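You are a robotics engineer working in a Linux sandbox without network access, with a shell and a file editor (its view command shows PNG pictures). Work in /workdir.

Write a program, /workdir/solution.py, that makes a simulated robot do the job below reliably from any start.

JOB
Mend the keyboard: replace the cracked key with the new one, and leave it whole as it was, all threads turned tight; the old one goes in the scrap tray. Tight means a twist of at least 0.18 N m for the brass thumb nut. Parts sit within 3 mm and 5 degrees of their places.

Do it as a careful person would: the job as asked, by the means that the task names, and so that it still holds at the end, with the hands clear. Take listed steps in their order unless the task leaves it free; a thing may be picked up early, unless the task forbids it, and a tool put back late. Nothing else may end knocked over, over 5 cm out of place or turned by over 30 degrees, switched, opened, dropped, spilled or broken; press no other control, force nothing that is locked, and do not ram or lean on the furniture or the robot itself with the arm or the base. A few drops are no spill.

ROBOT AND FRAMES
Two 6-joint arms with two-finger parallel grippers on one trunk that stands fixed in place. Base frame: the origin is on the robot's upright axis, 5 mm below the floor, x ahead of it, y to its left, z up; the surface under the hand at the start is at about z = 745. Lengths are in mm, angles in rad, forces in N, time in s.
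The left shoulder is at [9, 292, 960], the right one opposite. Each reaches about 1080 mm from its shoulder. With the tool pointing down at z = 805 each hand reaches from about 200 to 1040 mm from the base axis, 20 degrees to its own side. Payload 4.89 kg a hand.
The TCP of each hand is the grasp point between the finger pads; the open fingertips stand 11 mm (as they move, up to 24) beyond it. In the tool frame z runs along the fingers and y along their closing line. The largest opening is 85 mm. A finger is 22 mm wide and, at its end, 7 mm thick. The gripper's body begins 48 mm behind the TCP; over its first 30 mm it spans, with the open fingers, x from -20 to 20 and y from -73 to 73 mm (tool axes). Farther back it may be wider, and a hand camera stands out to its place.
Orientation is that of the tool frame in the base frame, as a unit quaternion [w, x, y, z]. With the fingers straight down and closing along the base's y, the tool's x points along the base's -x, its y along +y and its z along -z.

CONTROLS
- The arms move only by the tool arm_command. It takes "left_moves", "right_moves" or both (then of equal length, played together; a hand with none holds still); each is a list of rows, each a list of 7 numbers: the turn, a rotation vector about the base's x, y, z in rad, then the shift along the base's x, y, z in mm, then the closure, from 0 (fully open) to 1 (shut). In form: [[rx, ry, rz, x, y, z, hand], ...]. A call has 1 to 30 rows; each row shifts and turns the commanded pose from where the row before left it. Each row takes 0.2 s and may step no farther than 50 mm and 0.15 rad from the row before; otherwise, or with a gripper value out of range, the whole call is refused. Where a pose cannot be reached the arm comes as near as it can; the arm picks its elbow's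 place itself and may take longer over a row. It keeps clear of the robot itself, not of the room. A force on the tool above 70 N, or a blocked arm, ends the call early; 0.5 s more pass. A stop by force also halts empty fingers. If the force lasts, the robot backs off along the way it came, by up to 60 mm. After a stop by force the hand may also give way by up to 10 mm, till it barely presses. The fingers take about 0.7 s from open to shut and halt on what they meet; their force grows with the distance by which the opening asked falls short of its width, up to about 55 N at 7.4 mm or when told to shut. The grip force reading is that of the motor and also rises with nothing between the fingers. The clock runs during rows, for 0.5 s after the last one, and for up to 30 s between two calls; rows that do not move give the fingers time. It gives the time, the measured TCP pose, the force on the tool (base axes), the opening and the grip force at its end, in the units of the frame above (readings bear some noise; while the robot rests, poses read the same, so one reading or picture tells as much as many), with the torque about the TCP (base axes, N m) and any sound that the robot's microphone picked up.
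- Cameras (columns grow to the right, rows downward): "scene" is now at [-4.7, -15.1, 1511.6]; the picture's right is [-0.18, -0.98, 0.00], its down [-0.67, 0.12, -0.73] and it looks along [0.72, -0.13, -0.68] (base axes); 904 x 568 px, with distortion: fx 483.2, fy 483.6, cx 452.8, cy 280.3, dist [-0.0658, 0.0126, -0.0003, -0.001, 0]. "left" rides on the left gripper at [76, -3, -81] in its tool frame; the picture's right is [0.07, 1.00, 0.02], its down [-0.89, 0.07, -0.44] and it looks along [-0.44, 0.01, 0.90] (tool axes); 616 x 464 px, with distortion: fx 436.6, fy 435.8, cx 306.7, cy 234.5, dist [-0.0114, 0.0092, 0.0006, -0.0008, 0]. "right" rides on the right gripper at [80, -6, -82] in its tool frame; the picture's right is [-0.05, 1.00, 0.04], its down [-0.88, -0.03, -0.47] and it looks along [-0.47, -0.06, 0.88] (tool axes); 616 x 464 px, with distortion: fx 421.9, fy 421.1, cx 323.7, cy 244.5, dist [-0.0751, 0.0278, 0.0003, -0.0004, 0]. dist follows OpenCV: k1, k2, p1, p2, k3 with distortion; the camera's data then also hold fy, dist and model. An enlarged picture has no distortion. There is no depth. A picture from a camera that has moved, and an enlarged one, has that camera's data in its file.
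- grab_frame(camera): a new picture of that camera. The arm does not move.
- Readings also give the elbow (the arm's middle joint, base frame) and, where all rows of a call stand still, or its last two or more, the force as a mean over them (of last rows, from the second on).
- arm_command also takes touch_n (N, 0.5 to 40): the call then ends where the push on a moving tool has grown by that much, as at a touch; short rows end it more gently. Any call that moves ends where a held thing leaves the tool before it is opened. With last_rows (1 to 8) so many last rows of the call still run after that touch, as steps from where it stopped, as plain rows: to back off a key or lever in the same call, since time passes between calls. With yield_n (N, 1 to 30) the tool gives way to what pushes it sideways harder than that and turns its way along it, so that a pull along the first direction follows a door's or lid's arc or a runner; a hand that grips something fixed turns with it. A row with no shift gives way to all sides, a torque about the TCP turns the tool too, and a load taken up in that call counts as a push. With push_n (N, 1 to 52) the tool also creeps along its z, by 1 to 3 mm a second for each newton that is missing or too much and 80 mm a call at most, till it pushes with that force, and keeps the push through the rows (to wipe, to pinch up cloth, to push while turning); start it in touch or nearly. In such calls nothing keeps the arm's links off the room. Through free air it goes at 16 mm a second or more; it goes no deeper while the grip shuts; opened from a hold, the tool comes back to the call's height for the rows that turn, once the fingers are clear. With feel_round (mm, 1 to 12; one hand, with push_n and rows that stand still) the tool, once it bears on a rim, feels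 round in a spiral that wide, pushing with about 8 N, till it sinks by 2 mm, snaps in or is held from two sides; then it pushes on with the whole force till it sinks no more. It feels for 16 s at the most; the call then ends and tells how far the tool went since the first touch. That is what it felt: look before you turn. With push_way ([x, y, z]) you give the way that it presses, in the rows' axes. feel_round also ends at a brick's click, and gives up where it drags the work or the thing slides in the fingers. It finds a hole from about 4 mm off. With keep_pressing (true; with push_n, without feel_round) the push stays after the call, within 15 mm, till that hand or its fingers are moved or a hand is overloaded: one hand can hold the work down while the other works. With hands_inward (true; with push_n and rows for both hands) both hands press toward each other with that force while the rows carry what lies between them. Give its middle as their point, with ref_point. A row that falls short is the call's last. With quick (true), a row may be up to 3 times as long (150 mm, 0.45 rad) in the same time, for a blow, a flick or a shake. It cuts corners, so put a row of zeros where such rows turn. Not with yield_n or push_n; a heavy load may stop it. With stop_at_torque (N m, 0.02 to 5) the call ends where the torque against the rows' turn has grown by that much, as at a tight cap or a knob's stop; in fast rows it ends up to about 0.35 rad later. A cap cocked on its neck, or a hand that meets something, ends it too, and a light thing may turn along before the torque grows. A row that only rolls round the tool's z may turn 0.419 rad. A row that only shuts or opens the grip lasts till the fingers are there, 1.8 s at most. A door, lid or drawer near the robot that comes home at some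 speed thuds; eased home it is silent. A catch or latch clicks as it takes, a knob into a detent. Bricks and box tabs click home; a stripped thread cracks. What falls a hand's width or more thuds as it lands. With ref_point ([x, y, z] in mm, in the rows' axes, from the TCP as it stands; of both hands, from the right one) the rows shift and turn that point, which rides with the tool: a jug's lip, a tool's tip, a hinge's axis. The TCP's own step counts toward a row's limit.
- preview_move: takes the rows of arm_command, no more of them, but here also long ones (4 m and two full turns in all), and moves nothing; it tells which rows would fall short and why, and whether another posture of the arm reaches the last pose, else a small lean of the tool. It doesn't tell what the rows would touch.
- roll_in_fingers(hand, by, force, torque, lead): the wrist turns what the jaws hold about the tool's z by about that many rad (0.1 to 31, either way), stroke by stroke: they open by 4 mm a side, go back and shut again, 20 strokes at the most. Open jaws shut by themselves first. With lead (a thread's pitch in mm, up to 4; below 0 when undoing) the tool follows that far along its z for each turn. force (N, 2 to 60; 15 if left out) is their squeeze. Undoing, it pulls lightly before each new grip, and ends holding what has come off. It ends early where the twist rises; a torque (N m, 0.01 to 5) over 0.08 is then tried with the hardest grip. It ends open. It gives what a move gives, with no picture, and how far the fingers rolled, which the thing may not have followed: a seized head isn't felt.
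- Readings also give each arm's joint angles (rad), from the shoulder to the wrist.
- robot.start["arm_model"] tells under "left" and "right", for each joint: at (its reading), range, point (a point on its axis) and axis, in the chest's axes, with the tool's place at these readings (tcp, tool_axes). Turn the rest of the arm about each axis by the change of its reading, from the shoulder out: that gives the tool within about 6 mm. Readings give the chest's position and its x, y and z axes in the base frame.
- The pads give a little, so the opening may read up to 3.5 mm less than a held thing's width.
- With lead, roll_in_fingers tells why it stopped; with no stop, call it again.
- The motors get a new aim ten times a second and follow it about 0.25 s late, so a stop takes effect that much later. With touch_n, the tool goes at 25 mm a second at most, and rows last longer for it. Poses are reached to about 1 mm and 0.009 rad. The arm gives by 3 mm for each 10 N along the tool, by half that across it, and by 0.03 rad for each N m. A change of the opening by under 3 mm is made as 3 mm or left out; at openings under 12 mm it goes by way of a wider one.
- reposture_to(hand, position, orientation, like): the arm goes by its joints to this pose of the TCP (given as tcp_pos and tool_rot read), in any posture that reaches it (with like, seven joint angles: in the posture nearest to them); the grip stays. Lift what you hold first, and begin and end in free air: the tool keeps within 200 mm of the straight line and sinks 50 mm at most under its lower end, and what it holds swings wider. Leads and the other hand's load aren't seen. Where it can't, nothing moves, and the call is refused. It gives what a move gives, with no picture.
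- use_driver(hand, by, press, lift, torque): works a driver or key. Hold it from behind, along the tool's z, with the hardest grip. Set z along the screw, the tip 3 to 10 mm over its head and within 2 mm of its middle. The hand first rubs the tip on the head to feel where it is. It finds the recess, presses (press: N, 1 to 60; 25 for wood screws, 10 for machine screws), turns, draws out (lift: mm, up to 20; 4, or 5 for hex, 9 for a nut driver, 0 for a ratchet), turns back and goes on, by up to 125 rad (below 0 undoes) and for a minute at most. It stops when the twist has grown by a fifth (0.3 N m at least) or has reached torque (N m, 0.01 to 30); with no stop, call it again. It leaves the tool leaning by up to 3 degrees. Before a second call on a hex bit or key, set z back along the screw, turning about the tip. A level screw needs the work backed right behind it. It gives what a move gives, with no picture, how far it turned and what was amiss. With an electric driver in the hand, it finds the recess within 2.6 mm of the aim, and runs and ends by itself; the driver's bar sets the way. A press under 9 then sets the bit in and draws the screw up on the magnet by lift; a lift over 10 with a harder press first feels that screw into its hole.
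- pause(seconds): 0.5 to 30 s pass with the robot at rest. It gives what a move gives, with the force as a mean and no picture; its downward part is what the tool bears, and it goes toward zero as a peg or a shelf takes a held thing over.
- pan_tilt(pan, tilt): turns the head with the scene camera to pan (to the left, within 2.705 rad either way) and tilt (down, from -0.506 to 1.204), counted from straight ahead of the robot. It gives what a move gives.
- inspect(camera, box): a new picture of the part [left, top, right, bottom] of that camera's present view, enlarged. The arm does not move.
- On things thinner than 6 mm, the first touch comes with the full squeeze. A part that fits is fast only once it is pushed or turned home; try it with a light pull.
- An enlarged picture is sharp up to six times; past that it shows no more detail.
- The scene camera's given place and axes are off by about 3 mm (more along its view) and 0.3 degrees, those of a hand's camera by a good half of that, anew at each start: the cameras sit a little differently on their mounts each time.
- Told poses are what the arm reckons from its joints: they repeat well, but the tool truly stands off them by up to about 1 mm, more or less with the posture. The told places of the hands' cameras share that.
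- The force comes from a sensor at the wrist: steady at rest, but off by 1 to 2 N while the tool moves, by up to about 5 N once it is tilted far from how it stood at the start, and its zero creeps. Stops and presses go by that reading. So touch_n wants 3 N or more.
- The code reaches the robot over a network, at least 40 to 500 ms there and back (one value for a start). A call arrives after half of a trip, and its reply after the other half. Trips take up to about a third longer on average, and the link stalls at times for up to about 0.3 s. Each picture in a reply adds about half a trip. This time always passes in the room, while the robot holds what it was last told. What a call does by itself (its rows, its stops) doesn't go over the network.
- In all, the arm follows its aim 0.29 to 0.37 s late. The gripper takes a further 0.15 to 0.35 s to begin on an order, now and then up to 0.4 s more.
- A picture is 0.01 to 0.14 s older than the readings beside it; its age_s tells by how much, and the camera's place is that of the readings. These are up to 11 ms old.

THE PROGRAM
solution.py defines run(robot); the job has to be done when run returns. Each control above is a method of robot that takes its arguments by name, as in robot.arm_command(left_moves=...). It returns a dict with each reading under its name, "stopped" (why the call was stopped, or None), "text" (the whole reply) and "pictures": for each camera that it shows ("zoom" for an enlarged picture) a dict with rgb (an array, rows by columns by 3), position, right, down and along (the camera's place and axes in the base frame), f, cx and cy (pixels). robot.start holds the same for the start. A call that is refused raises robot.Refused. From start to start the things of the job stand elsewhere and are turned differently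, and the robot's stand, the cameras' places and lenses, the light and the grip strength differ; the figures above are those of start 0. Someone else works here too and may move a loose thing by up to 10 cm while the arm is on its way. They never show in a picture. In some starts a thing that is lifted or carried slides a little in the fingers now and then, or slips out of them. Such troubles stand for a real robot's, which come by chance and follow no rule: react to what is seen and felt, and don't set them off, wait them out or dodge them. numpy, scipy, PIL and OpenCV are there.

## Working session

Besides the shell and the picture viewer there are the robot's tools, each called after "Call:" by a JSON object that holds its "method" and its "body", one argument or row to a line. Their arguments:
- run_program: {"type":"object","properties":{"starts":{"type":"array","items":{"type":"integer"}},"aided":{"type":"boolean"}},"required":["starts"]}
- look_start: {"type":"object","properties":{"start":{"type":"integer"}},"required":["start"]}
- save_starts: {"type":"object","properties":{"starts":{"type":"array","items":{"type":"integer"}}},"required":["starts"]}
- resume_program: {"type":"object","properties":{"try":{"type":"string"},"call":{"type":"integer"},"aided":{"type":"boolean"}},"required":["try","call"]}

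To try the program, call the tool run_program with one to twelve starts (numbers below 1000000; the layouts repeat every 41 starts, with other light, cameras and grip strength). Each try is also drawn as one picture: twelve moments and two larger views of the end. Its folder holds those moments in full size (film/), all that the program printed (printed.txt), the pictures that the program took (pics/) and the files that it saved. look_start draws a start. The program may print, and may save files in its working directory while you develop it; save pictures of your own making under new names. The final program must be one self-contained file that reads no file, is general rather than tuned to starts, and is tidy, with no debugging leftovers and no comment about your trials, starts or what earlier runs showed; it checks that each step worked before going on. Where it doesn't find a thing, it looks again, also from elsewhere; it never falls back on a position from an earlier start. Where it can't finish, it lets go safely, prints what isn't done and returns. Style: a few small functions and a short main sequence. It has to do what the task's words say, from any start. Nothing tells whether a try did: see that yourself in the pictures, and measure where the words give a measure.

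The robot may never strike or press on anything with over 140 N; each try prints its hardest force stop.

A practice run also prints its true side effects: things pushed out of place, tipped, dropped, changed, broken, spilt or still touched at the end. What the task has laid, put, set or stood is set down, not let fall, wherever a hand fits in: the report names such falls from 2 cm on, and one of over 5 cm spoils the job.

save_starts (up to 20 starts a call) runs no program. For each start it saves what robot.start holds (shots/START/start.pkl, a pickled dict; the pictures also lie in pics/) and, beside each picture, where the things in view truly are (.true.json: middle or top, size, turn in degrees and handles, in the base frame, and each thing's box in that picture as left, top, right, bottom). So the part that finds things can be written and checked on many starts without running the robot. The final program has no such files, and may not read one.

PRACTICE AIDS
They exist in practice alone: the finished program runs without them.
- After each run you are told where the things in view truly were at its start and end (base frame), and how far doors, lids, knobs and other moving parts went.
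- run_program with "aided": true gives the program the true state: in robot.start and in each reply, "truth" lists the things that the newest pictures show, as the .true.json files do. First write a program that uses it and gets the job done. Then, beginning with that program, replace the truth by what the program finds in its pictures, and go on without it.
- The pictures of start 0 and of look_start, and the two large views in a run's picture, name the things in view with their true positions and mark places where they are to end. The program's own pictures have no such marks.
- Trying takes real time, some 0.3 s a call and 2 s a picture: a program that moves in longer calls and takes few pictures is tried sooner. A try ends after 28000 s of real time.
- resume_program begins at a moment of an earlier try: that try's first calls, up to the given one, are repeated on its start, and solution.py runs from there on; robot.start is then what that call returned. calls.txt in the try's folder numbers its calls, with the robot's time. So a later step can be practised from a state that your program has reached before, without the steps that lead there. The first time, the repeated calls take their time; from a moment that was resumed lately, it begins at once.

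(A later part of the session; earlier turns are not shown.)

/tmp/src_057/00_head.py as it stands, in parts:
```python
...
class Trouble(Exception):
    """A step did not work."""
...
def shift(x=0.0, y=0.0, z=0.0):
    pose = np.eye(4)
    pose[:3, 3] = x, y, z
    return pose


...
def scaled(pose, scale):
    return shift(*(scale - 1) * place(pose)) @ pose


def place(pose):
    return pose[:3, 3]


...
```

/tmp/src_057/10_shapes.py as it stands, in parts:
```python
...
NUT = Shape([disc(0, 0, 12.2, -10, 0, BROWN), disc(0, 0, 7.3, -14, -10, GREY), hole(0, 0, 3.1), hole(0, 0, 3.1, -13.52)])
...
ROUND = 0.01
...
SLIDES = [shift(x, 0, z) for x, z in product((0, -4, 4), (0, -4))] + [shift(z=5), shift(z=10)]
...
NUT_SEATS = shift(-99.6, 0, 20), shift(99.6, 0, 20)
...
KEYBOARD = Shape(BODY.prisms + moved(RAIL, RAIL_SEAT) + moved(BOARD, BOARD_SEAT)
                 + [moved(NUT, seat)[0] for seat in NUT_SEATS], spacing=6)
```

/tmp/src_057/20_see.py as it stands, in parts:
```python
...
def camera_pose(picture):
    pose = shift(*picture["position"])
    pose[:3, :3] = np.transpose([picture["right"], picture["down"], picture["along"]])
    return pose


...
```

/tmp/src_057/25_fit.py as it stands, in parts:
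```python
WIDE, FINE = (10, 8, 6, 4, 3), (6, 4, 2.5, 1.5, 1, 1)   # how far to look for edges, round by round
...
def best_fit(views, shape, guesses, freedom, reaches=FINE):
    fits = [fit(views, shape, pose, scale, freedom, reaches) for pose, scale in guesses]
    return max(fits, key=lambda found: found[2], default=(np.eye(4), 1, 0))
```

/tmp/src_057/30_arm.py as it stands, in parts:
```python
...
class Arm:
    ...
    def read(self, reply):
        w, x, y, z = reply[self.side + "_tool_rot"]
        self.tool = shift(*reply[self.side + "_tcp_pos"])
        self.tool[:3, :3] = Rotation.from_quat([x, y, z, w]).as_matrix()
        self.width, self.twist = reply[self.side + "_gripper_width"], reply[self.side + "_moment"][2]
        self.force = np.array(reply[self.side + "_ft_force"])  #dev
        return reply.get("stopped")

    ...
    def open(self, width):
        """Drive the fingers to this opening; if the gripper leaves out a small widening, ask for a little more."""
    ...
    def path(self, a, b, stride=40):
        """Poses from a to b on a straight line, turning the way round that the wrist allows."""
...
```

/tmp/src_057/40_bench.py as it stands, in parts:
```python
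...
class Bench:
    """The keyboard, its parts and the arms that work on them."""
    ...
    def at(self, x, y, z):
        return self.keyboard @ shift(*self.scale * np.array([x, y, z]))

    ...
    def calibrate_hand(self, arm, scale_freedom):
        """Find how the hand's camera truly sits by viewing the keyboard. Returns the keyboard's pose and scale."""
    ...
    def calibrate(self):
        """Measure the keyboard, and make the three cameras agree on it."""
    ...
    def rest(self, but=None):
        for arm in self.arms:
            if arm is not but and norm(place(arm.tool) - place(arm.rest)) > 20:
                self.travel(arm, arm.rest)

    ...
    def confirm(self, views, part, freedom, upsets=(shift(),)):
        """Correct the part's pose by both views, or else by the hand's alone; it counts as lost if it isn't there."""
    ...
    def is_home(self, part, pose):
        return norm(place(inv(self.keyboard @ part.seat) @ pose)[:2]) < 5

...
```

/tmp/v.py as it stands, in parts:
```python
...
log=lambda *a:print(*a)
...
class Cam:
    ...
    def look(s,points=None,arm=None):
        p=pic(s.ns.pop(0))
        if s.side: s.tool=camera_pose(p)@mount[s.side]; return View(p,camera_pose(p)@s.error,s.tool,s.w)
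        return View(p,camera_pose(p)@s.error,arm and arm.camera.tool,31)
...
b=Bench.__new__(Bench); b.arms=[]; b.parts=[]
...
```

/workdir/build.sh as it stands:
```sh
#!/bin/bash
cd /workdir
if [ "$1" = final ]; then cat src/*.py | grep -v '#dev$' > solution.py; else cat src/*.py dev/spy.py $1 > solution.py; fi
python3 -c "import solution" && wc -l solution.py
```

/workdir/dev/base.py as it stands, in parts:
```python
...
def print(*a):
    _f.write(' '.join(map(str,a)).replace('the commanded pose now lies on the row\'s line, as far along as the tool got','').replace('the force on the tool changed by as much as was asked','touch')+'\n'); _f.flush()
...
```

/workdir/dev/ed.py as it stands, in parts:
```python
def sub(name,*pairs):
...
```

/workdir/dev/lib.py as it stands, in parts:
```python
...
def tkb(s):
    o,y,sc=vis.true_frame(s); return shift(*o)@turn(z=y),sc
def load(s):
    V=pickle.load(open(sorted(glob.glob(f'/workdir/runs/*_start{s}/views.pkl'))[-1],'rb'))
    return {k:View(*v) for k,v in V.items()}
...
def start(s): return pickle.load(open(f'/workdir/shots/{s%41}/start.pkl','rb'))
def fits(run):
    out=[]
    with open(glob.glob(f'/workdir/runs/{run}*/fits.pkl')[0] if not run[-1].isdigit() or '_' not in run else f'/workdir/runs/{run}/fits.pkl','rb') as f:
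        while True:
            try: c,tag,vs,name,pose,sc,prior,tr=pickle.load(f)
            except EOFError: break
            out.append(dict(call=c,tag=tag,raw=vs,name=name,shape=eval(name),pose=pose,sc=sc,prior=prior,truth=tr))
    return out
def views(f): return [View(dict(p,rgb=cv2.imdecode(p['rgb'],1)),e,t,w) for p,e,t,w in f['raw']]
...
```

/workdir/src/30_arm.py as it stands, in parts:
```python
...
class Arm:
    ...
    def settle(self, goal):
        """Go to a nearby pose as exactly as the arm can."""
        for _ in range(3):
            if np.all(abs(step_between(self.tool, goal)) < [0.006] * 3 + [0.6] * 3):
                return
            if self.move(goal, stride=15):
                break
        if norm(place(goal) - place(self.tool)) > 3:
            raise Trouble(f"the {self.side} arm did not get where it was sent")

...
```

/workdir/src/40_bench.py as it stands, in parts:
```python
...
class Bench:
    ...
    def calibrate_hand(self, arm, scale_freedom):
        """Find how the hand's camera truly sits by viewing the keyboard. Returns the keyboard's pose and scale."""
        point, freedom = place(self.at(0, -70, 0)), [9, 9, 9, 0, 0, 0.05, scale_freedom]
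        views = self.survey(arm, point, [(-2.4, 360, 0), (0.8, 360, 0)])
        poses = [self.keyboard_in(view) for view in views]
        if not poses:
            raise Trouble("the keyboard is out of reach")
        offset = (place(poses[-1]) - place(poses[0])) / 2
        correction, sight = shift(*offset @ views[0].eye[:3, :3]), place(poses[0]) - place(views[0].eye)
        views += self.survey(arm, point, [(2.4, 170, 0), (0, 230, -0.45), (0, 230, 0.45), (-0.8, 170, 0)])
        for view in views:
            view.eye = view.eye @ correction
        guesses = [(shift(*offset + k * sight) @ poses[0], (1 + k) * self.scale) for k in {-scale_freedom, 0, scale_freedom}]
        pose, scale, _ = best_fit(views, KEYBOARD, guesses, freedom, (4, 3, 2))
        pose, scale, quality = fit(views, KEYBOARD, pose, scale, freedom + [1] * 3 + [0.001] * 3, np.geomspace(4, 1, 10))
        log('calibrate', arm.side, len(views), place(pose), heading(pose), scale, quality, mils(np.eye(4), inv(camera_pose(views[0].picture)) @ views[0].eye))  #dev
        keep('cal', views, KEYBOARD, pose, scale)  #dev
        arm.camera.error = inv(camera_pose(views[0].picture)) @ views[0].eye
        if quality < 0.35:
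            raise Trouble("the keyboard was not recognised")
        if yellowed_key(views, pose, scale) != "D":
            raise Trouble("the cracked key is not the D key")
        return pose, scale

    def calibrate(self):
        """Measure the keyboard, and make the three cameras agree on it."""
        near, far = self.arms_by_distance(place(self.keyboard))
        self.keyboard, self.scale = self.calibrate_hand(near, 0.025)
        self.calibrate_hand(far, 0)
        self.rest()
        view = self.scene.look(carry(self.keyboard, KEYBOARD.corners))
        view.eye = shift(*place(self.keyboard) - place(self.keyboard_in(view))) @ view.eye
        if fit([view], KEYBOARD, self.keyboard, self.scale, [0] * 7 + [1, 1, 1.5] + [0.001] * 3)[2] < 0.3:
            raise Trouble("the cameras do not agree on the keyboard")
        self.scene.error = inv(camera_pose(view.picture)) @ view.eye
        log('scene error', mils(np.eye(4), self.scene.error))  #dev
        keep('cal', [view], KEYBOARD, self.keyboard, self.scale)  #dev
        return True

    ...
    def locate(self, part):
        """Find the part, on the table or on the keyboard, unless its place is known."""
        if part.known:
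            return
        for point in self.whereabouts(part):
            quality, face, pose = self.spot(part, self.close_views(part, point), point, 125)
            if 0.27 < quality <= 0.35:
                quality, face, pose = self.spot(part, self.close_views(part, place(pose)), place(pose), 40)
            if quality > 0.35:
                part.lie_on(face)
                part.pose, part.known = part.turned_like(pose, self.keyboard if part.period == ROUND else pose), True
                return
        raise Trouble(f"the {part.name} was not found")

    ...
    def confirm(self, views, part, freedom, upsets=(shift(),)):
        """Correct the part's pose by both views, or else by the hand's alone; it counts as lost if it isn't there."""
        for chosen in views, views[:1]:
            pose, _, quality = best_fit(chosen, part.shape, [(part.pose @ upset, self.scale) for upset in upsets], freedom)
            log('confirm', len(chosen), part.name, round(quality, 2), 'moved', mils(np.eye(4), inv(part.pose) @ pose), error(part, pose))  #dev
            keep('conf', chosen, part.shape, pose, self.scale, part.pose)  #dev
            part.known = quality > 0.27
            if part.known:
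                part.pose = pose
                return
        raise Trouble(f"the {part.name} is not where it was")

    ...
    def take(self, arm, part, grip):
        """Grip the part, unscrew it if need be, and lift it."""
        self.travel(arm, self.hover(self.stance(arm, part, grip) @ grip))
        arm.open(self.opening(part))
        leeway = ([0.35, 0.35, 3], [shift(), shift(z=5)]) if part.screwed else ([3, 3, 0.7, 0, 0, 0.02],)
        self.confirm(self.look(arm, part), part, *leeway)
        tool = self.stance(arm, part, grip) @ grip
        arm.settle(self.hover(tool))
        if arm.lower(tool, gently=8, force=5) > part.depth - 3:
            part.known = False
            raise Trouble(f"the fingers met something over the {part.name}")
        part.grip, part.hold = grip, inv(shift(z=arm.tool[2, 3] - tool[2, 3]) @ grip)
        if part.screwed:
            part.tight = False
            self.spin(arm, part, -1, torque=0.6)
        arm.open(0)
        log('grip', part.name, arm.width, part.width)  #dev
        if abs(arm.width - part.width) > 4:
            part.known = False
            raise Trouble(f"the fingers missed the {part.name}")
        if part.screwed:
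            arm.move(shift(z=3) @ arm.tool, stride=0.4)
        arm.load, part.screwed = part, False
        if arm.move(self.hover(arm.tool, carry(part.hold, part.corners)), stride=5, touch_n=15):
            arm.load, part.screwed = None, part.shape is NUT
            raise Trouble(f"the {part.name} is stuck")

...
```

```bash
cd /workdir && cat > /tmp/c.py <<'E'
exec(open('/tmp/v.py').read().split("b.calibrate()")[0])
_fit=fit
def fit(views,shape,pose,scale,freedom,reaches=FINE):
    r=_fit(views,shape,pose,scale,freedom,reaches)
    if len(views)>1: print(len(views),len(freedom),place(pose),round(scale,3),'->',place(r[0]),round(r[1],3),round(r[2],3),place(inv(camera_pose(views[0].picture))@views[0].eye))
    return r
ki=b.keyboard_in
def k2(v):
    p=ki(v); print('in',place(p),place(v.eye),v.tool[:3,2]); return p
b.keyboard_in=k2
print(place(b.keyboard),b.scale)
P,S=b.calibrate_hand(b.arms[0],.025)
for dz in (-12,-8,-4,0,4):
    c=Cam('left',(12,15,18,21,23,26)); c.error=b.arms[0].camera.error
    vs=[c.look() for _ in range(6)]
    for v in vs: v.eye=shift(*-dz*v.tool[:3,2])@v.eye
    fit(vs,KEYBOARD,shift(*-dz*np.mean([v.tool[:3,2] for v in vs],0))@P,S,[9,9,9,0,0,.05,.025]+[1]*3+[.001]*3,np.geomspace(4,1,10))
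for v in vs: print(place(v.eye),v.tool[:3,2],v.eye[:3,2])
E
python3 /tmp/c.py | cut -c1-200
cat > /tmp/s.py <<'E'
exec(open('/workdir/dev/lib.py').read())
import os
for run in sorted(glob.glob('/workdir/runs/05[3-8]_start*')):
    if not os.path.exists(run+'/fits.pkl'): continue
    cal=[f for f in fits(os.path.basename(run)) if f['tag']=='cal'][:2]
    t=[t for f in cal for t in f['truth'] if 'stop rail' in t['name']][0]['centre']
    print(os.path.basename(run)[4:],*[f"{place(f['pose'])-t} n{len(f['raw'])}" for f in cal],*[l.split(']')[1].split()[2] for l in open(run+'/log.txt') if ' calibrate ' in l])
E
python3 /tmp/s.py | sed 's/  */ /g'
```

```text
[886.6   77.52 804.8 ] 0.9487644785764028
in [905.71  89.32 803.5 ] [ 903.4  143.6 1154.2] [ 0.1  -0.02 -0.99]
in [900.45  77.68 803.56] [ 706.6   13.8 1145.1] [ 0.  0. -1.]
6 7 [903.02  84.86 812.3 ] 0.925 -> [902.76  84.23 809.14] 0.933 0.211 [3.86 4.74 1.85]
6 7 [903.08  83.5  803.53] 0.949 -> [902.81  82.91 802.78] 0.936 0.268 [3.86 4.74 1.85]
6 7 [903.14  82.14 794.76] 0.972 -> [903.66  82.33 795.76] 0.97 0.185 [3.86 4.74 1.85]
6 13 [902.81  82.91 802.78] 0.936 -> [905.85  83.71 797.21] 0.974 0.448 [ 2.97  2.93 -2.74]
calibrate left 6 [905.85  83.71 797.21] -1.5768223618506005 0.9742303211138882 0.44848224172984147 [-0.83  0.85  0.02  2.97  2.93 -2.74]
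6 13 [906.06  83.66 785.61] 0.974 -> [905.67  83.59 790.27] 0.972 0.561 [ 3.4  -0.09  3.82]
6 13 [905.99  83.67 789.47] 0.974 -> [906.02  83.6  790.25] 0.976 0.565 [3.4  0.09 2.94]
6 13 [905.92  83.69 793.34] 0.974 -> [906.26  83.62 790.26] 0.978 0.564 [3.38 0.22 2.32]
6 13 [905.85  83.71 797.21] 0.974 -> [906.46  83.63 790.28] 0.98 0.563 [3.38 0.34 1.78]
6 13 [905.78  83.72 801.07] 0.974 -> [906.67  83.65 790.31] 0.983 0.56 [3.37 0.45 1.17]
[ 904.28  140.22 1153.32] [ 0.1  -0.02 -0.99] [-0.31 -0.18 -0.93]
[ 705.64   17.11 1144.06] [ 0.  0. -1.] [ 0.39  0.19 -0.9 ]
[847.72  21.94 967.65] [ 0. -0. -1.] [-0.19  0.38 -0.9 ]
[765.1  195.54 997.91] [-0.11 -0.42 -0.9 ] [ 0.31 -0.53 -0.79]
[ 716.74   12.72 1004.  ] [ 0.11  0.42 -0.9 ] [ 0.5   0.23 -0.83]
[795.64 135.56 965.86] [ 0.  0. -1.] [ 0.17 -0.39 -0.9 ]
start113 [ 1.31 -0.12 -1.05] n6 [ 1.13 -0.35 0.31] n6 0.561 0.551
start119 [ 2.12 -0.16 0.42] n6 [ 0.36 0.9 -0.64] n3 0.455 0.439
start120 [ 0.8 -0.18 -0.46] n6 [1.48 0.03 1.17] n5 0.553 0.591
start131 [-0.8 -0.68 -0.22] n6 [-0.53 -0.14 -0.24] n6 0.543 0.603
start140 [ 0.65 0.22 -0.41] n6 [0.4 0.03 0.06] n5 0.611 0.511
start150 [-1.31 -0.07 0.01] n6 [-0.87 -0.46 -0.07] n6 0.488 0.488
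start39 [ 1.59 0.42 -0.54] n6 [ 1.92 -0.28 -0.02] n3 0.568 0.595
start80 [ 1.18 0.01 -0.05] n6 [ 0.74 -0.47 -0.63] n3 0.506 0.561
start700 [ 1.65 -0.27 -0.17] n6 [ 1.52 -0.23 0.48] n6 0.617 0.484
start701 [ 0.87 0.78 -0.62] n6 [ 1.1 0.15 -0.41] n6 0.519 0.482
start702 [-0.89 -0.89 0.24] n6 [-0.15 -0.34 1.17] n6 0.565 0.535
start703 [-0.87 0.72 0.06] n6 [-1.82 -0.08 0.67] n6 0.603 0.585
start704 [-1.09 0.37 -0.54] n6 [-0.81 0. 0.4 ] n6 0.593 0.538
start705 [-0.22 -0.23 -0.03] n6 [-0.36 -0.62 -0.49] n6 0.586 0.538
start706 [ 0.66 0.01 -0.18] n6 [ 1.66 -0.16 -0.04] n6 0.575 0.534
start707 [-0.84 -0.06 1.38] n6 [-0.62 1.36 0.85] n6 0.578 0.596
start708 [-0.47 0.36 -0.88] n6 [-0.32 -0.02 -0.16] n6 0.532 0.586
start709 [-0.69 -0.39 -0.04] n6 [-0.43 -0.4 0.01] n6 0.545 0.502
start710 [-0.05 0.16 0.44] n6 [-0.94 -0.75 0.58] n6 0.559 0.576
start711 [-0.21 0.5 0.76] n6 [-0.42 0.11 0.47] n6 0.604 0.550
start710 [0.04 0.18 0.56] n6 [-0.85 -0.75 0.68] n6 0.562 0.572
start712 [ 0.13 0.28 -0.28] n6 [ 0.35 -0.13 -0.21] n6 0.599 0.538
start713 [ 1.08 -0.72 -0.68] n6 [ 1.44 0.35 -0.33] n6 0.563 0.474
start714 [ 0.84 0.05 -0.43] n6 [ 0.58 -0.16 -0.68] n5 0.596 0.529
start715 [ 1.12 -1.14 0.15] n6 [ 1.05 -0.01 0.26] n4 0.587 0.530
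start716 [0.74 0.52 0.46] n6 [ 0.49 0.67 -1.05] n6 0.553 0.503
start717 [-0.39 0.57 0.5 ] n6 [-0.72 0.37 -0.23] n6 0.584 0.507
start718 [-0.92 0.22 0.08] n6 [-1.43 -0.63 -1.32] n6 0.603 0.491
start719 [ 0.43 -0.52 -0.2 ] n6 [ 0.4 -0.44 -0.41] n6 0.519 0.503
start720 [-0.78 0.07 1.02] n6 [-1.46 0.03 0.17] n6 0.577 0.569
start721 [-0.63 0.2 0.74] n6 [-0.72 0.72 0.58] n6 0.583 0.507
start722 [ 0.55 -0.62 0.51] n6 [ 0.88 -0.54 0.76] n6 0.604 0.555
start723 [ 0.97 -0.71 0.39] n6 [ 1.04 -0.25 0.37] n6 0.571 0.594
start725 [ 0.56 -0.09 0.66] n6 [0.14 0.2 0.42] n6 0.576 0.586
start726 [0.94 0.06 1.83] n6 [ 1.17 -0.06 0.69] n6 0.604 0.554
start727 [ 0.39 0.43 -0.26] n6 [ 0.46 -0.51 -0.35] n6 0.599 0.559
start729 [ 0.88 -0.86 0.43] n6 [ 1.46 -0.83 -0.23] n6 0.563 0.561
start730 [ 0.94 -0.03 -0.12] n6 [ 1.25 -0.27 -0.53] n6 0.556 0.535
start731 [ 0.96 0.68 -0.97] n6 [0.92 0.91 0.52] n4 0.561 0.532
start738 [ 1.32 0.85 -0.13] n6 [1.48 1.04 0.16] n3 0.573 0.599
start739 [ 0.6 0.2 -0.25] n6 [ 0.88 0.06 -0.7 ] n6 0.574 0.563
start740 [-0.65 0.29 -0.61] n6 [-1. 0.03 -0.87] n6 0.561 0.614
start847 [-0.88 0.75 1.05] n6 [-0.96 0.06 0.04] n6 0.564 0.541
```

```bash
cd /workdir && cat > solution.py <<'E'
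def run(robot):
    print(*[l for l in robot.start['text'].splitlines() if any(k in l for k in ('tcp','rot','force','moment','width','stop'))], sep='\n')
E
```

```text
(no output)
```

Call:
{"method": "resume_program", "body": {
  "try": "057_start847",
  "call": 359,
  "aided": true
}}

```text
start 847: the program ran to its end; ended at 1004 s after 0 calls; force stops 0; side effects: wk nut1 is still touched; picture: runs/061_start847/film.png
truly, at the start (base frame, mm): c piano key middle [834.0, 152.0, 776.0], turned -90.0 degrees; c sharp piano key middle [859.0, 143.0, 776.0], turned -90.0 degrees; new key middle [807.0, -93.0, 757.0], turned -102.0 degrees; d sharp piano key middle [859.0, 115.0, 776.0], turned -90.0 degrees; e piano key middle [834.0, 106.0, 776.0], turned -90.0 degrees; f piano key middle [833.0, 84.0, 776.0], turned -90.0 degrees; f sharp piano key middle [858.0, 75.0, 776.0], turned -90.0 degrees; g piano key middle [833.0, 61.0, 776.0], turned -90.0 degrees; g sharp piano key middle [858.0, 49.0, 776.0], turned -90.0 degrees; a piano key middle [833.0, 38.0, 776.0], turned -90.0 degrees; a sharp piano key middle [858.0, 23.0, 776.0], turned -90.0 degrees; b piano key middle [833.0, 15.0, 776.0], turned -90.0 degrees; key stop rail middle [907.0, 83.0, 790.0], turned -90.0 degrees; name board middle [816.0, 84.0, 806.0], turned -90.0 degrees; brass thumb nut middle [908.0, 180.0, 803.0], turned -90.0 degrees; brass thumb nut middle [906.0, -14.0, 803.0], turned -90.0 degrees
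truly, at the end (base frame, mm): c piano key middle [834.0, 152.0, 776.0], turned -90.0 degrees; c sharp piano key middle [859.0, 143.0, 776.0], turned -90.0 degrees; new key middle [807.0, -93.0, 757.0], turned -102.0 degrees; d sharp piano key middle [859.0, 115.0, 776.0], turned -90.0 degrees; e piano key middle [834.0, 106.0, 776.0], turned -90.0 degrees; f piano key middle [833.0, 84.0, 776.0], turned -90.0 degrees; f sharp piano key middle [858.0, 75.0, 776.0], turned -90.0 degrees; g piano key middle [833.0, 61.0, 776.0], turned -90.0 degrees; g sharp piano key middle [858.0, 49.0, 776.0], turned -90.0 degrees; a piano key middle [833.0, 38.0, 776.0], turned -90.0 degrees; a sharp piano key middle [858.0, 23.0, 776.0], turned -90.0 degrees; b piano key middle [833.0, 15.0, 776.0], turned -90.0 degrees; key stop rail middle [907.0, 83.0, 790.0], turned -90.0 degrees; brass thumb nut middle [906.0, -14.0, 808.0], turned -75.0 degrees; cracked key middle [834.0, 129.0, 776.0], turned -90.0 degrees; scrap tray top [828.0, -236.0, 736.0], turned -104.0 degrees
left_tcp_pos: [898.9, -10.1, 833.8]
left_tool_rot: [0.163, 0.227, 0.96, -0.032]
left_ft_force: [-1.5, 2.8, -0.8]
left_moment: [0.02, -0.22, 0.06]
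left_gripper_width: 24.0
left_gripper_force: 74.3
right_tcp_pos: [430.0, -470.1, 1199.6]
right_tool_rot: [-0.001, 0.0, 1.0, -0.001]
right_ft_force: [0.0, -0.4, -0.9]
right_moment: [0.06, 0.03, 0.01]
right_gripper_width: 84.8
right_gripper_force: 0.0
stopped in row 3 (left hand): the torque grew by the amount asked; the commanded pose is now the measured one
```

```bash
cd /workdir && ./build.sh final && cat dev/ed.py
```

```text
1168 solution.py
def sub(name,*pairs):
    import glob
    p=glob.glob(f'/workdir/src/{name}*')[0]; s=open(p).read()
    for a,b in zip(pairs[::2],pairs[1::2]):
        if isinstance(a,tuple):
            i=s.index(a[0]); j=s.index(a[1],i+1) if a[1] else len(s); s=s[:i]+b+s[j:]
        else:
            assert s.count(a)==1,(s.count(a),a); s=s.replace(a,b)
    open(p,'w').write(s)
```

```bash
cd /workdir && cat > /tmp/e.py <<'E'
exec(open('/workdir/dev/ed.py').read())
sub('40',
"""        pose, scale, quality = fit(views, KEYBOARD, pose, scale, freedom + [1] * 3 + [0.001] * 3, np.geomspace(4, 1, 10))
""","""        for _ in range(3):
            pose, scale, quality = fit(views, KEYBOARD, pose, scale, freedom + [1] * 3 + [0.001] * 3, np.geomspace(4, 1, 10))
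""",
"""        self.calibrate_hand(far, 0)
""","""        if norm(place(self.calibrate_hand(far, 0)[0]) - place(self.keyboard)) > 5:
            raise Trouble("the hands do not agree on the keyboard")
""",
"""        leeway = ([0.35, 0.35, 3], [shift(), shift(z=5)]) if part.screwed else ([3, 3, 0.7, 0, 0, 0.02],)
        self.confirm(self.look(arm, part), part, *leeway)
""","""        self.confirm(self.look(arm, part), part, [3, 3, 0.7, 0, 0, 0.02])
""",
'''it counts as lost if it isn't there."""
''','''it counts as lost if it isn't there.
        A nut on its thread can only have moved along the stud."""
        if part.screwed:
            freedom, upsets = [0.35, 0.35, 3], [shift(), shift(z=5)]
""",
"""self.keyboard if part.period == ROUND else pose), True
""","""self.keyboard if part.period == ROUND else pose), True
                part.screwed = part.screwed and self.is_home(part, pose)
""")
E
python3 /tmp/e.py && cat > /tmp/t.py <<'E'
exec(open('/workdir/dev/lib.py').read())
import os
from multiprocessing import Pool
keep=lambda *a:None
class A: pass
_fit=fit; H=[]
def fit(views,shape,pose,scale,freedom,reaches=FINE):
    r=_fit(views,shape,pose,scale,freedom,reaches)
    if len(freedom)==13: H.append((*r,place(inv(camera_pose(views[0].picture))@views[0].eye)))
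    return r
def job(a):
    run,k=a
    cal=[f for f in fits(os.path.basename(run)) if f['tag']=='cal'][:2]
    T,S=tkb(int(run.split('start')[1])%41)
    t=np.array([t for f in cal for t in f['truth'] if 'stop rail' in t['name']][0]['centre'])
    b=Bench.__new__(Bench); b.scale=cal[0]['sc']*(1+k); b.keyboard=shift(*.7*k*(t-[0,0,1511]))@cal[0]['pose']
    H.clear()
    for f,fr in zip(cal,(.025,0)):
        vs=views(f)
        for v in vs: v.eye=camera_pose(v.picture)
        far=[v for v in vs if norm(place(v.eye)-place(b.at(0,-70,0)))>300]
        groups=[far,[v for v in vs if v not in far]]
        b.survey=lambda *a:groups.pop(0)
        arm=A(); arm.side=''; arm.camera=A()
        try: r=b.calibrate_hand(arm,fr)
        except Trouble as e: return run,k,None,str(e)
        if fr: b.keyboard,b.scale=r
    return run,k,[(place(p)-t,s/S-1,q,c) for p,s,q,c in H],''
runs=sorted(glob.glob('/workdir/runs/05[3-6]_start*'))+['/workdir/runs/058_start847']
with Pool(2) as p: R=p.map(job,[(r,(-.035,.035)[i%2]) for i,r in enumerate(runs)],1)
pickle.dump(R,open('/tmp/R.pkl','wb'))
for r in R:
    if r[2] is None: print(r)
G=[r for r in R if r[2]]
for i in range(6):
    e=np.array([norm(r[2][i][0]) for r in G]); s=np.array([r[2][i][1] for r in G])*100; q=np.array([r[2][i][2] for r in G])
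    print(i,'pos',e.mean().round(2),np.sort(e)[-4:],'scale%',s.mean().round(2),s.std().round(2),abs(s).max().round(2),'q',q.mean().round(3),q.min().round(3))
print('disagree',np.sort([norm(r[2][2][0]-r[2][5][0]) for r in G])[-6:])
print('cam z drift',np.sort([r[2][2][3][2]-r[2][0][3][2] for r in G]),np.sort([r[2][5][3][2]-r[2][3][3][2] for r in G]))
E
time OMP_NUM_THREADS=1 python3 /tmp/t.py
```

```text
  File "/tmp/e.py", line 16
    ''','''it counts as lost if it isn't there.
        ^
SyntaxError: unterminated triple-quoted string literal (detected at line 24)

real	0m0.017s
user	0m0.010s
sys	0m0.005s
```

```bash
cd /workdir && python3 - <<'E'
s=open('/tmp/e.py').read()
s=s.replace('''[shift(), shift(z=5)]
""",''','''[shift(), shift(z=5)]
'''+"''',")
exec(s)
E
diff -r /tmp/src_057 src; cat > /tmp/t.py <<'E'
exec(open('/workdir/dev/lib.py').read())
import os
from multiprocessing import Pool
keep=lambda *a:None
class A: pass
_fit=fit; H=[]
def fit(views,shape,pose,scale,freedom,reaches=FINE):
    r=_fit(views,shape,pose,scale,freedom,reaches)
    if len(freedom)==13: H.append((*r,place(inv(camera_pose(views[0].picture))@views[0].eye)))
    return r
def job(a):
    run,k=a
    cal=[f for f in fits(os.path.basename(run)) if f['tag']=='cal'][:2]
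    T,S=tkb(int(run.split('start')[1])%41)
    t=np.array([t for f in cal for t in f['truth'] if 'stop rail' in t['name']][0]['centre'])
    b=Bench.__new__(Bench); b.scale=cal[0]['sc']*(1+k); b.keyboard=shift(*.7*k*(t-[0,0,1511]))@cal[0]['pose']
    H.clear()
    for f,fr in zip(cal,(.025,0)):
        vs=views(f)
        for v in vs: v.eye=camera_pose(v.picture)
        far=[v for v in vs if norm(place(v.eye)-place(b.at(0,-70,0)))>300]
        groups=[far,[v for v in vs if v not in far]]
        b.survey=lambda *a:groups.pop(0)
        arm=A(); arm.side=''; arm.camera=A()
        try: r=b.calibrate_hand(arm,fr)
        except Trouble as e: return run,k,None,str(e)
        if fr: b.keyboard,b.scale=r
    return run,k,[(place(p)-t,s/S-1,q,c) for p,s,q,c in H],''
runs=sorted(glob.glob('/workdir/runs/05[3-6]_start*'))+['/workdir/runs/058_start847']
with Pool(2) as p: R=p.map(job,[(r,(-.035,.035)[i%2]) for i,r in enumerate(runs)],1)
pickle.dump(R,open('/tmp/R.pkl','wb'))
for r in R:
    if r[2] is None: print(r)
G=[r for r in R if r[2]]
for i in range(6):
    e=np.array([norm(r[2][i][0]) for r in G]); s=np.array([r[2][i][1] for r in G])*100; q=np.array([r[2][i][2] for r in G])
    print(i,'pos',e.mean().round(2),np.sort(e)[-4:],'scale%',s.mean().round(2),s.std().round(2),abs(s).max().round(2),'q',q.mean().round(3),q.min().round(3))
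print('disagree',np.sort([norm(r[2][2][0]-r[2][5][0]) for r in G])[-6:])
print('cam z drift',np.sort([r[2][2][3][2]-r[2][0][3][2] for r in G]),np.sort([r[2][5][3][2]-r[2][3][3][2] for r in G]))
E
time OMP_NUM_THREADS=1 python3 /tmp/t.py
```

```text
diff -r /tmp/src_057/40_bench.py src/40_bench.py
96c96,97
<         pose, scale, quality = fit(views, KEYBOARD, pose, scale, freedom + [1] * 3 + [0.001] * 3, np.geomspace(4, 1, 10))
---
>         for _ in range(3):
>             pose, scale, quality = fit(views, KEYBOARD, pose, scale, freedom + [1] * 3 + [0.001] * 3, np.geomspace(4, 1, 10))
110c111,112
<         self.calibrate_hand(far, 0)
---
>         if norm(place(self.calibrate_hand(far, 0)[0]) - place(self.keyboard)) > 5:
>             raise Trouble("the hands do not agree on the keyboard")
304a307
>                 part.screwed = part.screwed and self.is_home(part, pose)
318c321,324
<         """Correct the part's pose by both views, or else by the hand's alone; it counts as lost if it isn't there."""
---
>         """Correct the part's pose by both views, or else by the hand's alone; it counts as lost if it isn't there.
>         A nut on its thread can only have moved along the stud."""
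>         if part.screwed:
>             freedom, upsets = [0.35, 0.35, 3], [shift(), shift(z=5)]
391,392c397
<         leeway = ([0.35, 0.35, 3], [shift(), shift(z=5)]) if part.screwed else ([3, 3, 0.7, 0, 0, 0.02],)
<         self.confirm(self.look(arm, part), part, *leeway)
---
>         self.confirm(self.look(arm, part), part, [3, 3, 0.7, 0, 0, 0.02])
Still running in the background as job /tmp/bash_jobs.1000/57d4509fa8c3 (pid 19582).
```

```bash
tail -n +26 /tmp/bash_jobs.1000/57d4509fa8c3/stdout; cat /tmp/bash_jobs.1000/57d4509fa8c3/stderr
```

```text
0 pos 3.46 [10.76 11.21 11.58 17.47] scale% 0.09 0.71 2.32 q 0.535 0.39
1 pos 1.72 [ 1.91  2.01  9.65 18.33] scale% 0.06 0.45 1.72 q 0.562 0.41
2 pos 1.71 [ 1.93  1.99  9.69 18.44] scale% 0.08 0.39 1.46 q 0.562 0.412
3 pos 1.16 [1.8  1.82 1.89 2.02] scale% 0.08 0.39 1.46 q 0.543 0.435
4 pos 1.15 [1.79 1.81 1.88 2.12] scale% 0.08 0.39 1.46 q 0.543 0.437
5 pos 1.15 [1.79 1.83 1.88 2.14] scale% 0.08 0.39 1.46 q 0.544 0.435
disagree [ 1.55  1.65  1.78  2.54  8.49 18.09]
cam z drift [-8.87 -8.68 -5.23 -4.73 -2.89 -2.83 -1.24 -0.74 -0.65 -0.55 -0.54 -0.5  -0.45 -0.4  -0.33 -0.28 -0.27 -0.25 -0.21 -0.18 -0.15 -0.11 -0.07 -0.05 -0.    0.01  0.03  0.04  0.06  0.07  0.09  0.12  0.13
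  0.13  0.51  0.81  1.35  1.85  2.03  2.53  5.26  5.74  6.92] [-0.74 -0.53 -0.49 -0.21 -0.15 -0.14 -0.12 -0.1  -0.09 -0.09 -0.08 -0.07 -0.07 -0.07 -0.07 -0.06 -0.05 -0.04 -0.04 -0.03 -0.03 -0.02 -0.02 -0.01 -0.01 -0.   -0.    0.    0.01  0.01  0.01  0.02  0.02
  0.02  0.02  0.05  0.05  0.05  0.05  0.07  0.17  0.25  0.56]

real	10m33.488s
user	19m40.058s
sys	0m35.958s
```

```bash
cd /workdir && python3 - <<'E'
exec(open('/workdir/dev/ed.py').read())
sub('40',
'''        """Find how the hand's camera truly sits by viewing the keyboard. Returns the keyboard's pose and scale."""
''','''        """Measure the keyboard and find how the hand's camera truly sits. Returns the keyboard's pose."""
        arm.camera.error = np.eye(4)
''',
'''not the D key")
        return pose, scale
''','''not the D key")
        self.keyboard, self.scale = pose, scale
        return pose
''',
('''        self.keyboard, self.scale = self.calibrate_hand(near''','''        self.rest()'''),
'''        measured = self.calibrate_hand(near, 0.025)
        if norm(place(self.calibrate_hand(far, 0)) - place(measured)) > 4:
            raise Trouble("the hands do not agree on the keyboard")
        self.keyboard = measured
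''')
E
cat > /tmp/t2.py <<'E'
src=open('/tmp/t.py').read().split('def job')[0]
exec(src)
R=pickle.load(open('/tmp/R.pkl','rb'))
print('scene scale error %',np.sort([100*(float([l for l in open(r[0]+'/log.txt') if 'scene keyboard' in l][-1].split()[-2])/float([l for l in open(r[0]+'/log.txt') if ' calibrate ' in l][0].split(']')[1].split()[1])-1) for r in R]).round(1))
def job(a):
    run,k=a; out=[]
    cal=[f for f in fits(os.path.basename(run)) if f['tag']=='cal'][:2]
    t=np.array([t for f in cal for t in f['truth'] if 'stop rail' in t['name']][0]['centre'])
    b=Bench.__new__(Bench); b.scale=cal[0]['sc']*(1+k); b.keyboard=shift(*.7*k*(t-[0,0,1511]))@cal[0]['pose']
    for f,fr in list(zip(cal,(.025,0)))*2:
        vs=views(f)
        for v in vs: v.eye=camera_pose(v.picture)
        far=[v for v in vs if norm(place(v.eye)-place(b.at(0,-70,0)))>300]
        groups=[far,[v for v in vs if v not in far]]
        b.survey=lambda *a:groups.pop(0)
        arm=A(); arm.side=''; arm.camera=A()
        out.append(f"{place(b.calibrate_hand(arm,fr))-t} {b.scale/cal[0]['sc']:.3f} q{H[-1][2]:.2f}")
    return run[-8:],k,out
with Pool(2) as p:
    for r in p.map(job,[r[:2] for r in R if norm(r[2][2][0])>3],1): print(r)
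E
time OMP_NUM_THREADS=1 python3 /tmp/t2.py; python3 /tmp/v.py 2>&1 | grep -v '^    ' | cut -c1-150
```

```text
scene scale error % [-2.9 -2.6 -2.6 -2.3 -2.2 -1.8 -1.7 -1.5 -1.4 -1.4 -1.4 -1.4 -1.2 -1.1 -1.  -0.9 -0.8 -0.7 -0.6 -0.6 -0.5 -0.5 -0.3 -0.3 -0.2 -0.1 -0.1 -0.1  0.   0.   0.3  0.5  0.6  0.6  0.8  0.8  0.9  0.9  1.
  1.3  1.4  1.4  2.7]
('start131', 0.035, ['[  0.53  -1.22 -18.39] 1.020 q0.41', '[ 0.86 -0.24 -0.33] 1.020 q0.57', '[-0.21 -0.79 -0.12] 1.009 q0.55', '[ 0.09 -0.11 -0.26] 1.009 q0.60'])
('start718', 0.035, ['[-0.57  0.15 -9.67] 1.005 q0.49', '[-1.08 -0.72 -1.23] 1.005 q0.51', '[-0.65  0.21  0.14] 1.004 q0.61', '[-1.19 -0.71 -1.23] 1.004 q0.51'])
calibrate left 6 [906.21  83.6  790.26] -1.5781071254357033 0.9776946747811192 0.5649745270930334 [-0.64  0.2   0.2   3.41  0.21  2.46]
calibrate right 6 [906.07  83.22 790.46] -1.580259944220925 0.9776946747811192 0.5470796504277609 [-1.87  3.96 -1.3   0.43 -0.43  1.84]
scene error [ 0.1  -0.05  0.41 -2.79  1.21 -9.73]
look [ 0.    0.    2.29 -0.17 -0.07  0.87] [-0.09 -0.5   0.  ]
look [ 0.    0.   -1.76  0.45 -0.16  0.19] [ 0.12 -1.03  0.  ]
look [ 0.    0.    1.09 -0.35 -0.44  0.34] [-0.42 -0.99  0.  ]
look [ 0.    0.    2.61  0.35 -0.12  0.39] [ 0.53 -1.27  0.  ]
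look [ 0.    0.    1.6   0.08 -0.11  0.19] [ 0.15 -1.16  0.  ]
real	0m59.972s
user	1m53.196s
sys	0m3.380s
```

```bash
cd /workdir && cat > /tmp/n.py <<'E'
exec(open('/workdir/dev/lib.py').read())
import os
from multiprocessing import Pool
def job(run):
    out=[]
    calls=[int(l.split()[0]) for l in open(run+'/log.txt') if ' mounted ' in l and 'nut' in l]
    for f in fits(os.path.basename(run)):
        if f['tag']=='seat': seen=f['pose']
        if f['tag']=='conf' and f['call'] in calls and len(f['raw'])==2:
            vs=views(f); row=[]
            seat=min((seen@scaled(s,f['sc']) for s in NUT_SEATS),key=lambda s:norm(place(s)-place(f['prior'])))
            for fr,ups in (([3,3,2,.02,.02,.02],SLIDES),([.35,.35,3],[shift(),shift(z=5)])):
                p,_,q=best_fit(vs,NUT,[(f['prior']@u,f['sc']) for u in ups],fr)
                row+=[q,*place(inv(seat)@p)]
            out.append((os.path.basename(run),f['call'],row))
    return out
runs=sorted(glob.glob('/workdir/runs/05[3-6]_start*'))+['/workdir/runs/058_start847']
with Pool(2) as p: R=sum(p.map(job,runs),[])
M=np.array([r[2] for r in R]); print(len(M)); print(np.sort(M,0)[[0,1,2,len(M)//2,-3,-2,-1]])
for r in R:
    if r[2][4]<.36 or max(map(abs,r[2][5:]))>2: print(r[0],r[1],np.array(r[2]))
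E
time OMP_NUM_THREADS=1 python3 /tmp/n.py
```

```text
91
[[ 0.46 -0.75 -4.1  -1.77  0.41 -0.88 -1.57 -2.74]
 [ 0.47 -0.61 -4.   -1.61  0.41 -0.49 -1.25 -1.81]
 [ 0.49 -0.61 -3.9  -1.41  0.43 -0.44 -0.91 -1.76]
 [ 0.63  0.05  0.13  0.23  0.6  -0.    0.06  0.43]
 [ 0.82  0.74  1.56  3.93  0.79  0.57  1.65  1.83]
 [ 0.82  0.82  1.65  4.02  0.81  0.58  1.66  1.92]
 [ 0.86  0.88  1.81  4.02  0.84  0.6   1.84  2.04]]
054_start703 303 [ 0.71  0.21 -0.09  1.72  0.69  0.18 -0.33  2.04]
054_start706 315 [ 0.63 -0.14 -0.83 -1.61  0.55 -0.37 -1.57 -2.74]
real	0m9.518s
user	0m16.604s
sys	0m0.553s
```

```bash
cd /workdir && ./build.sh
```

```text
1258 solution.py
```

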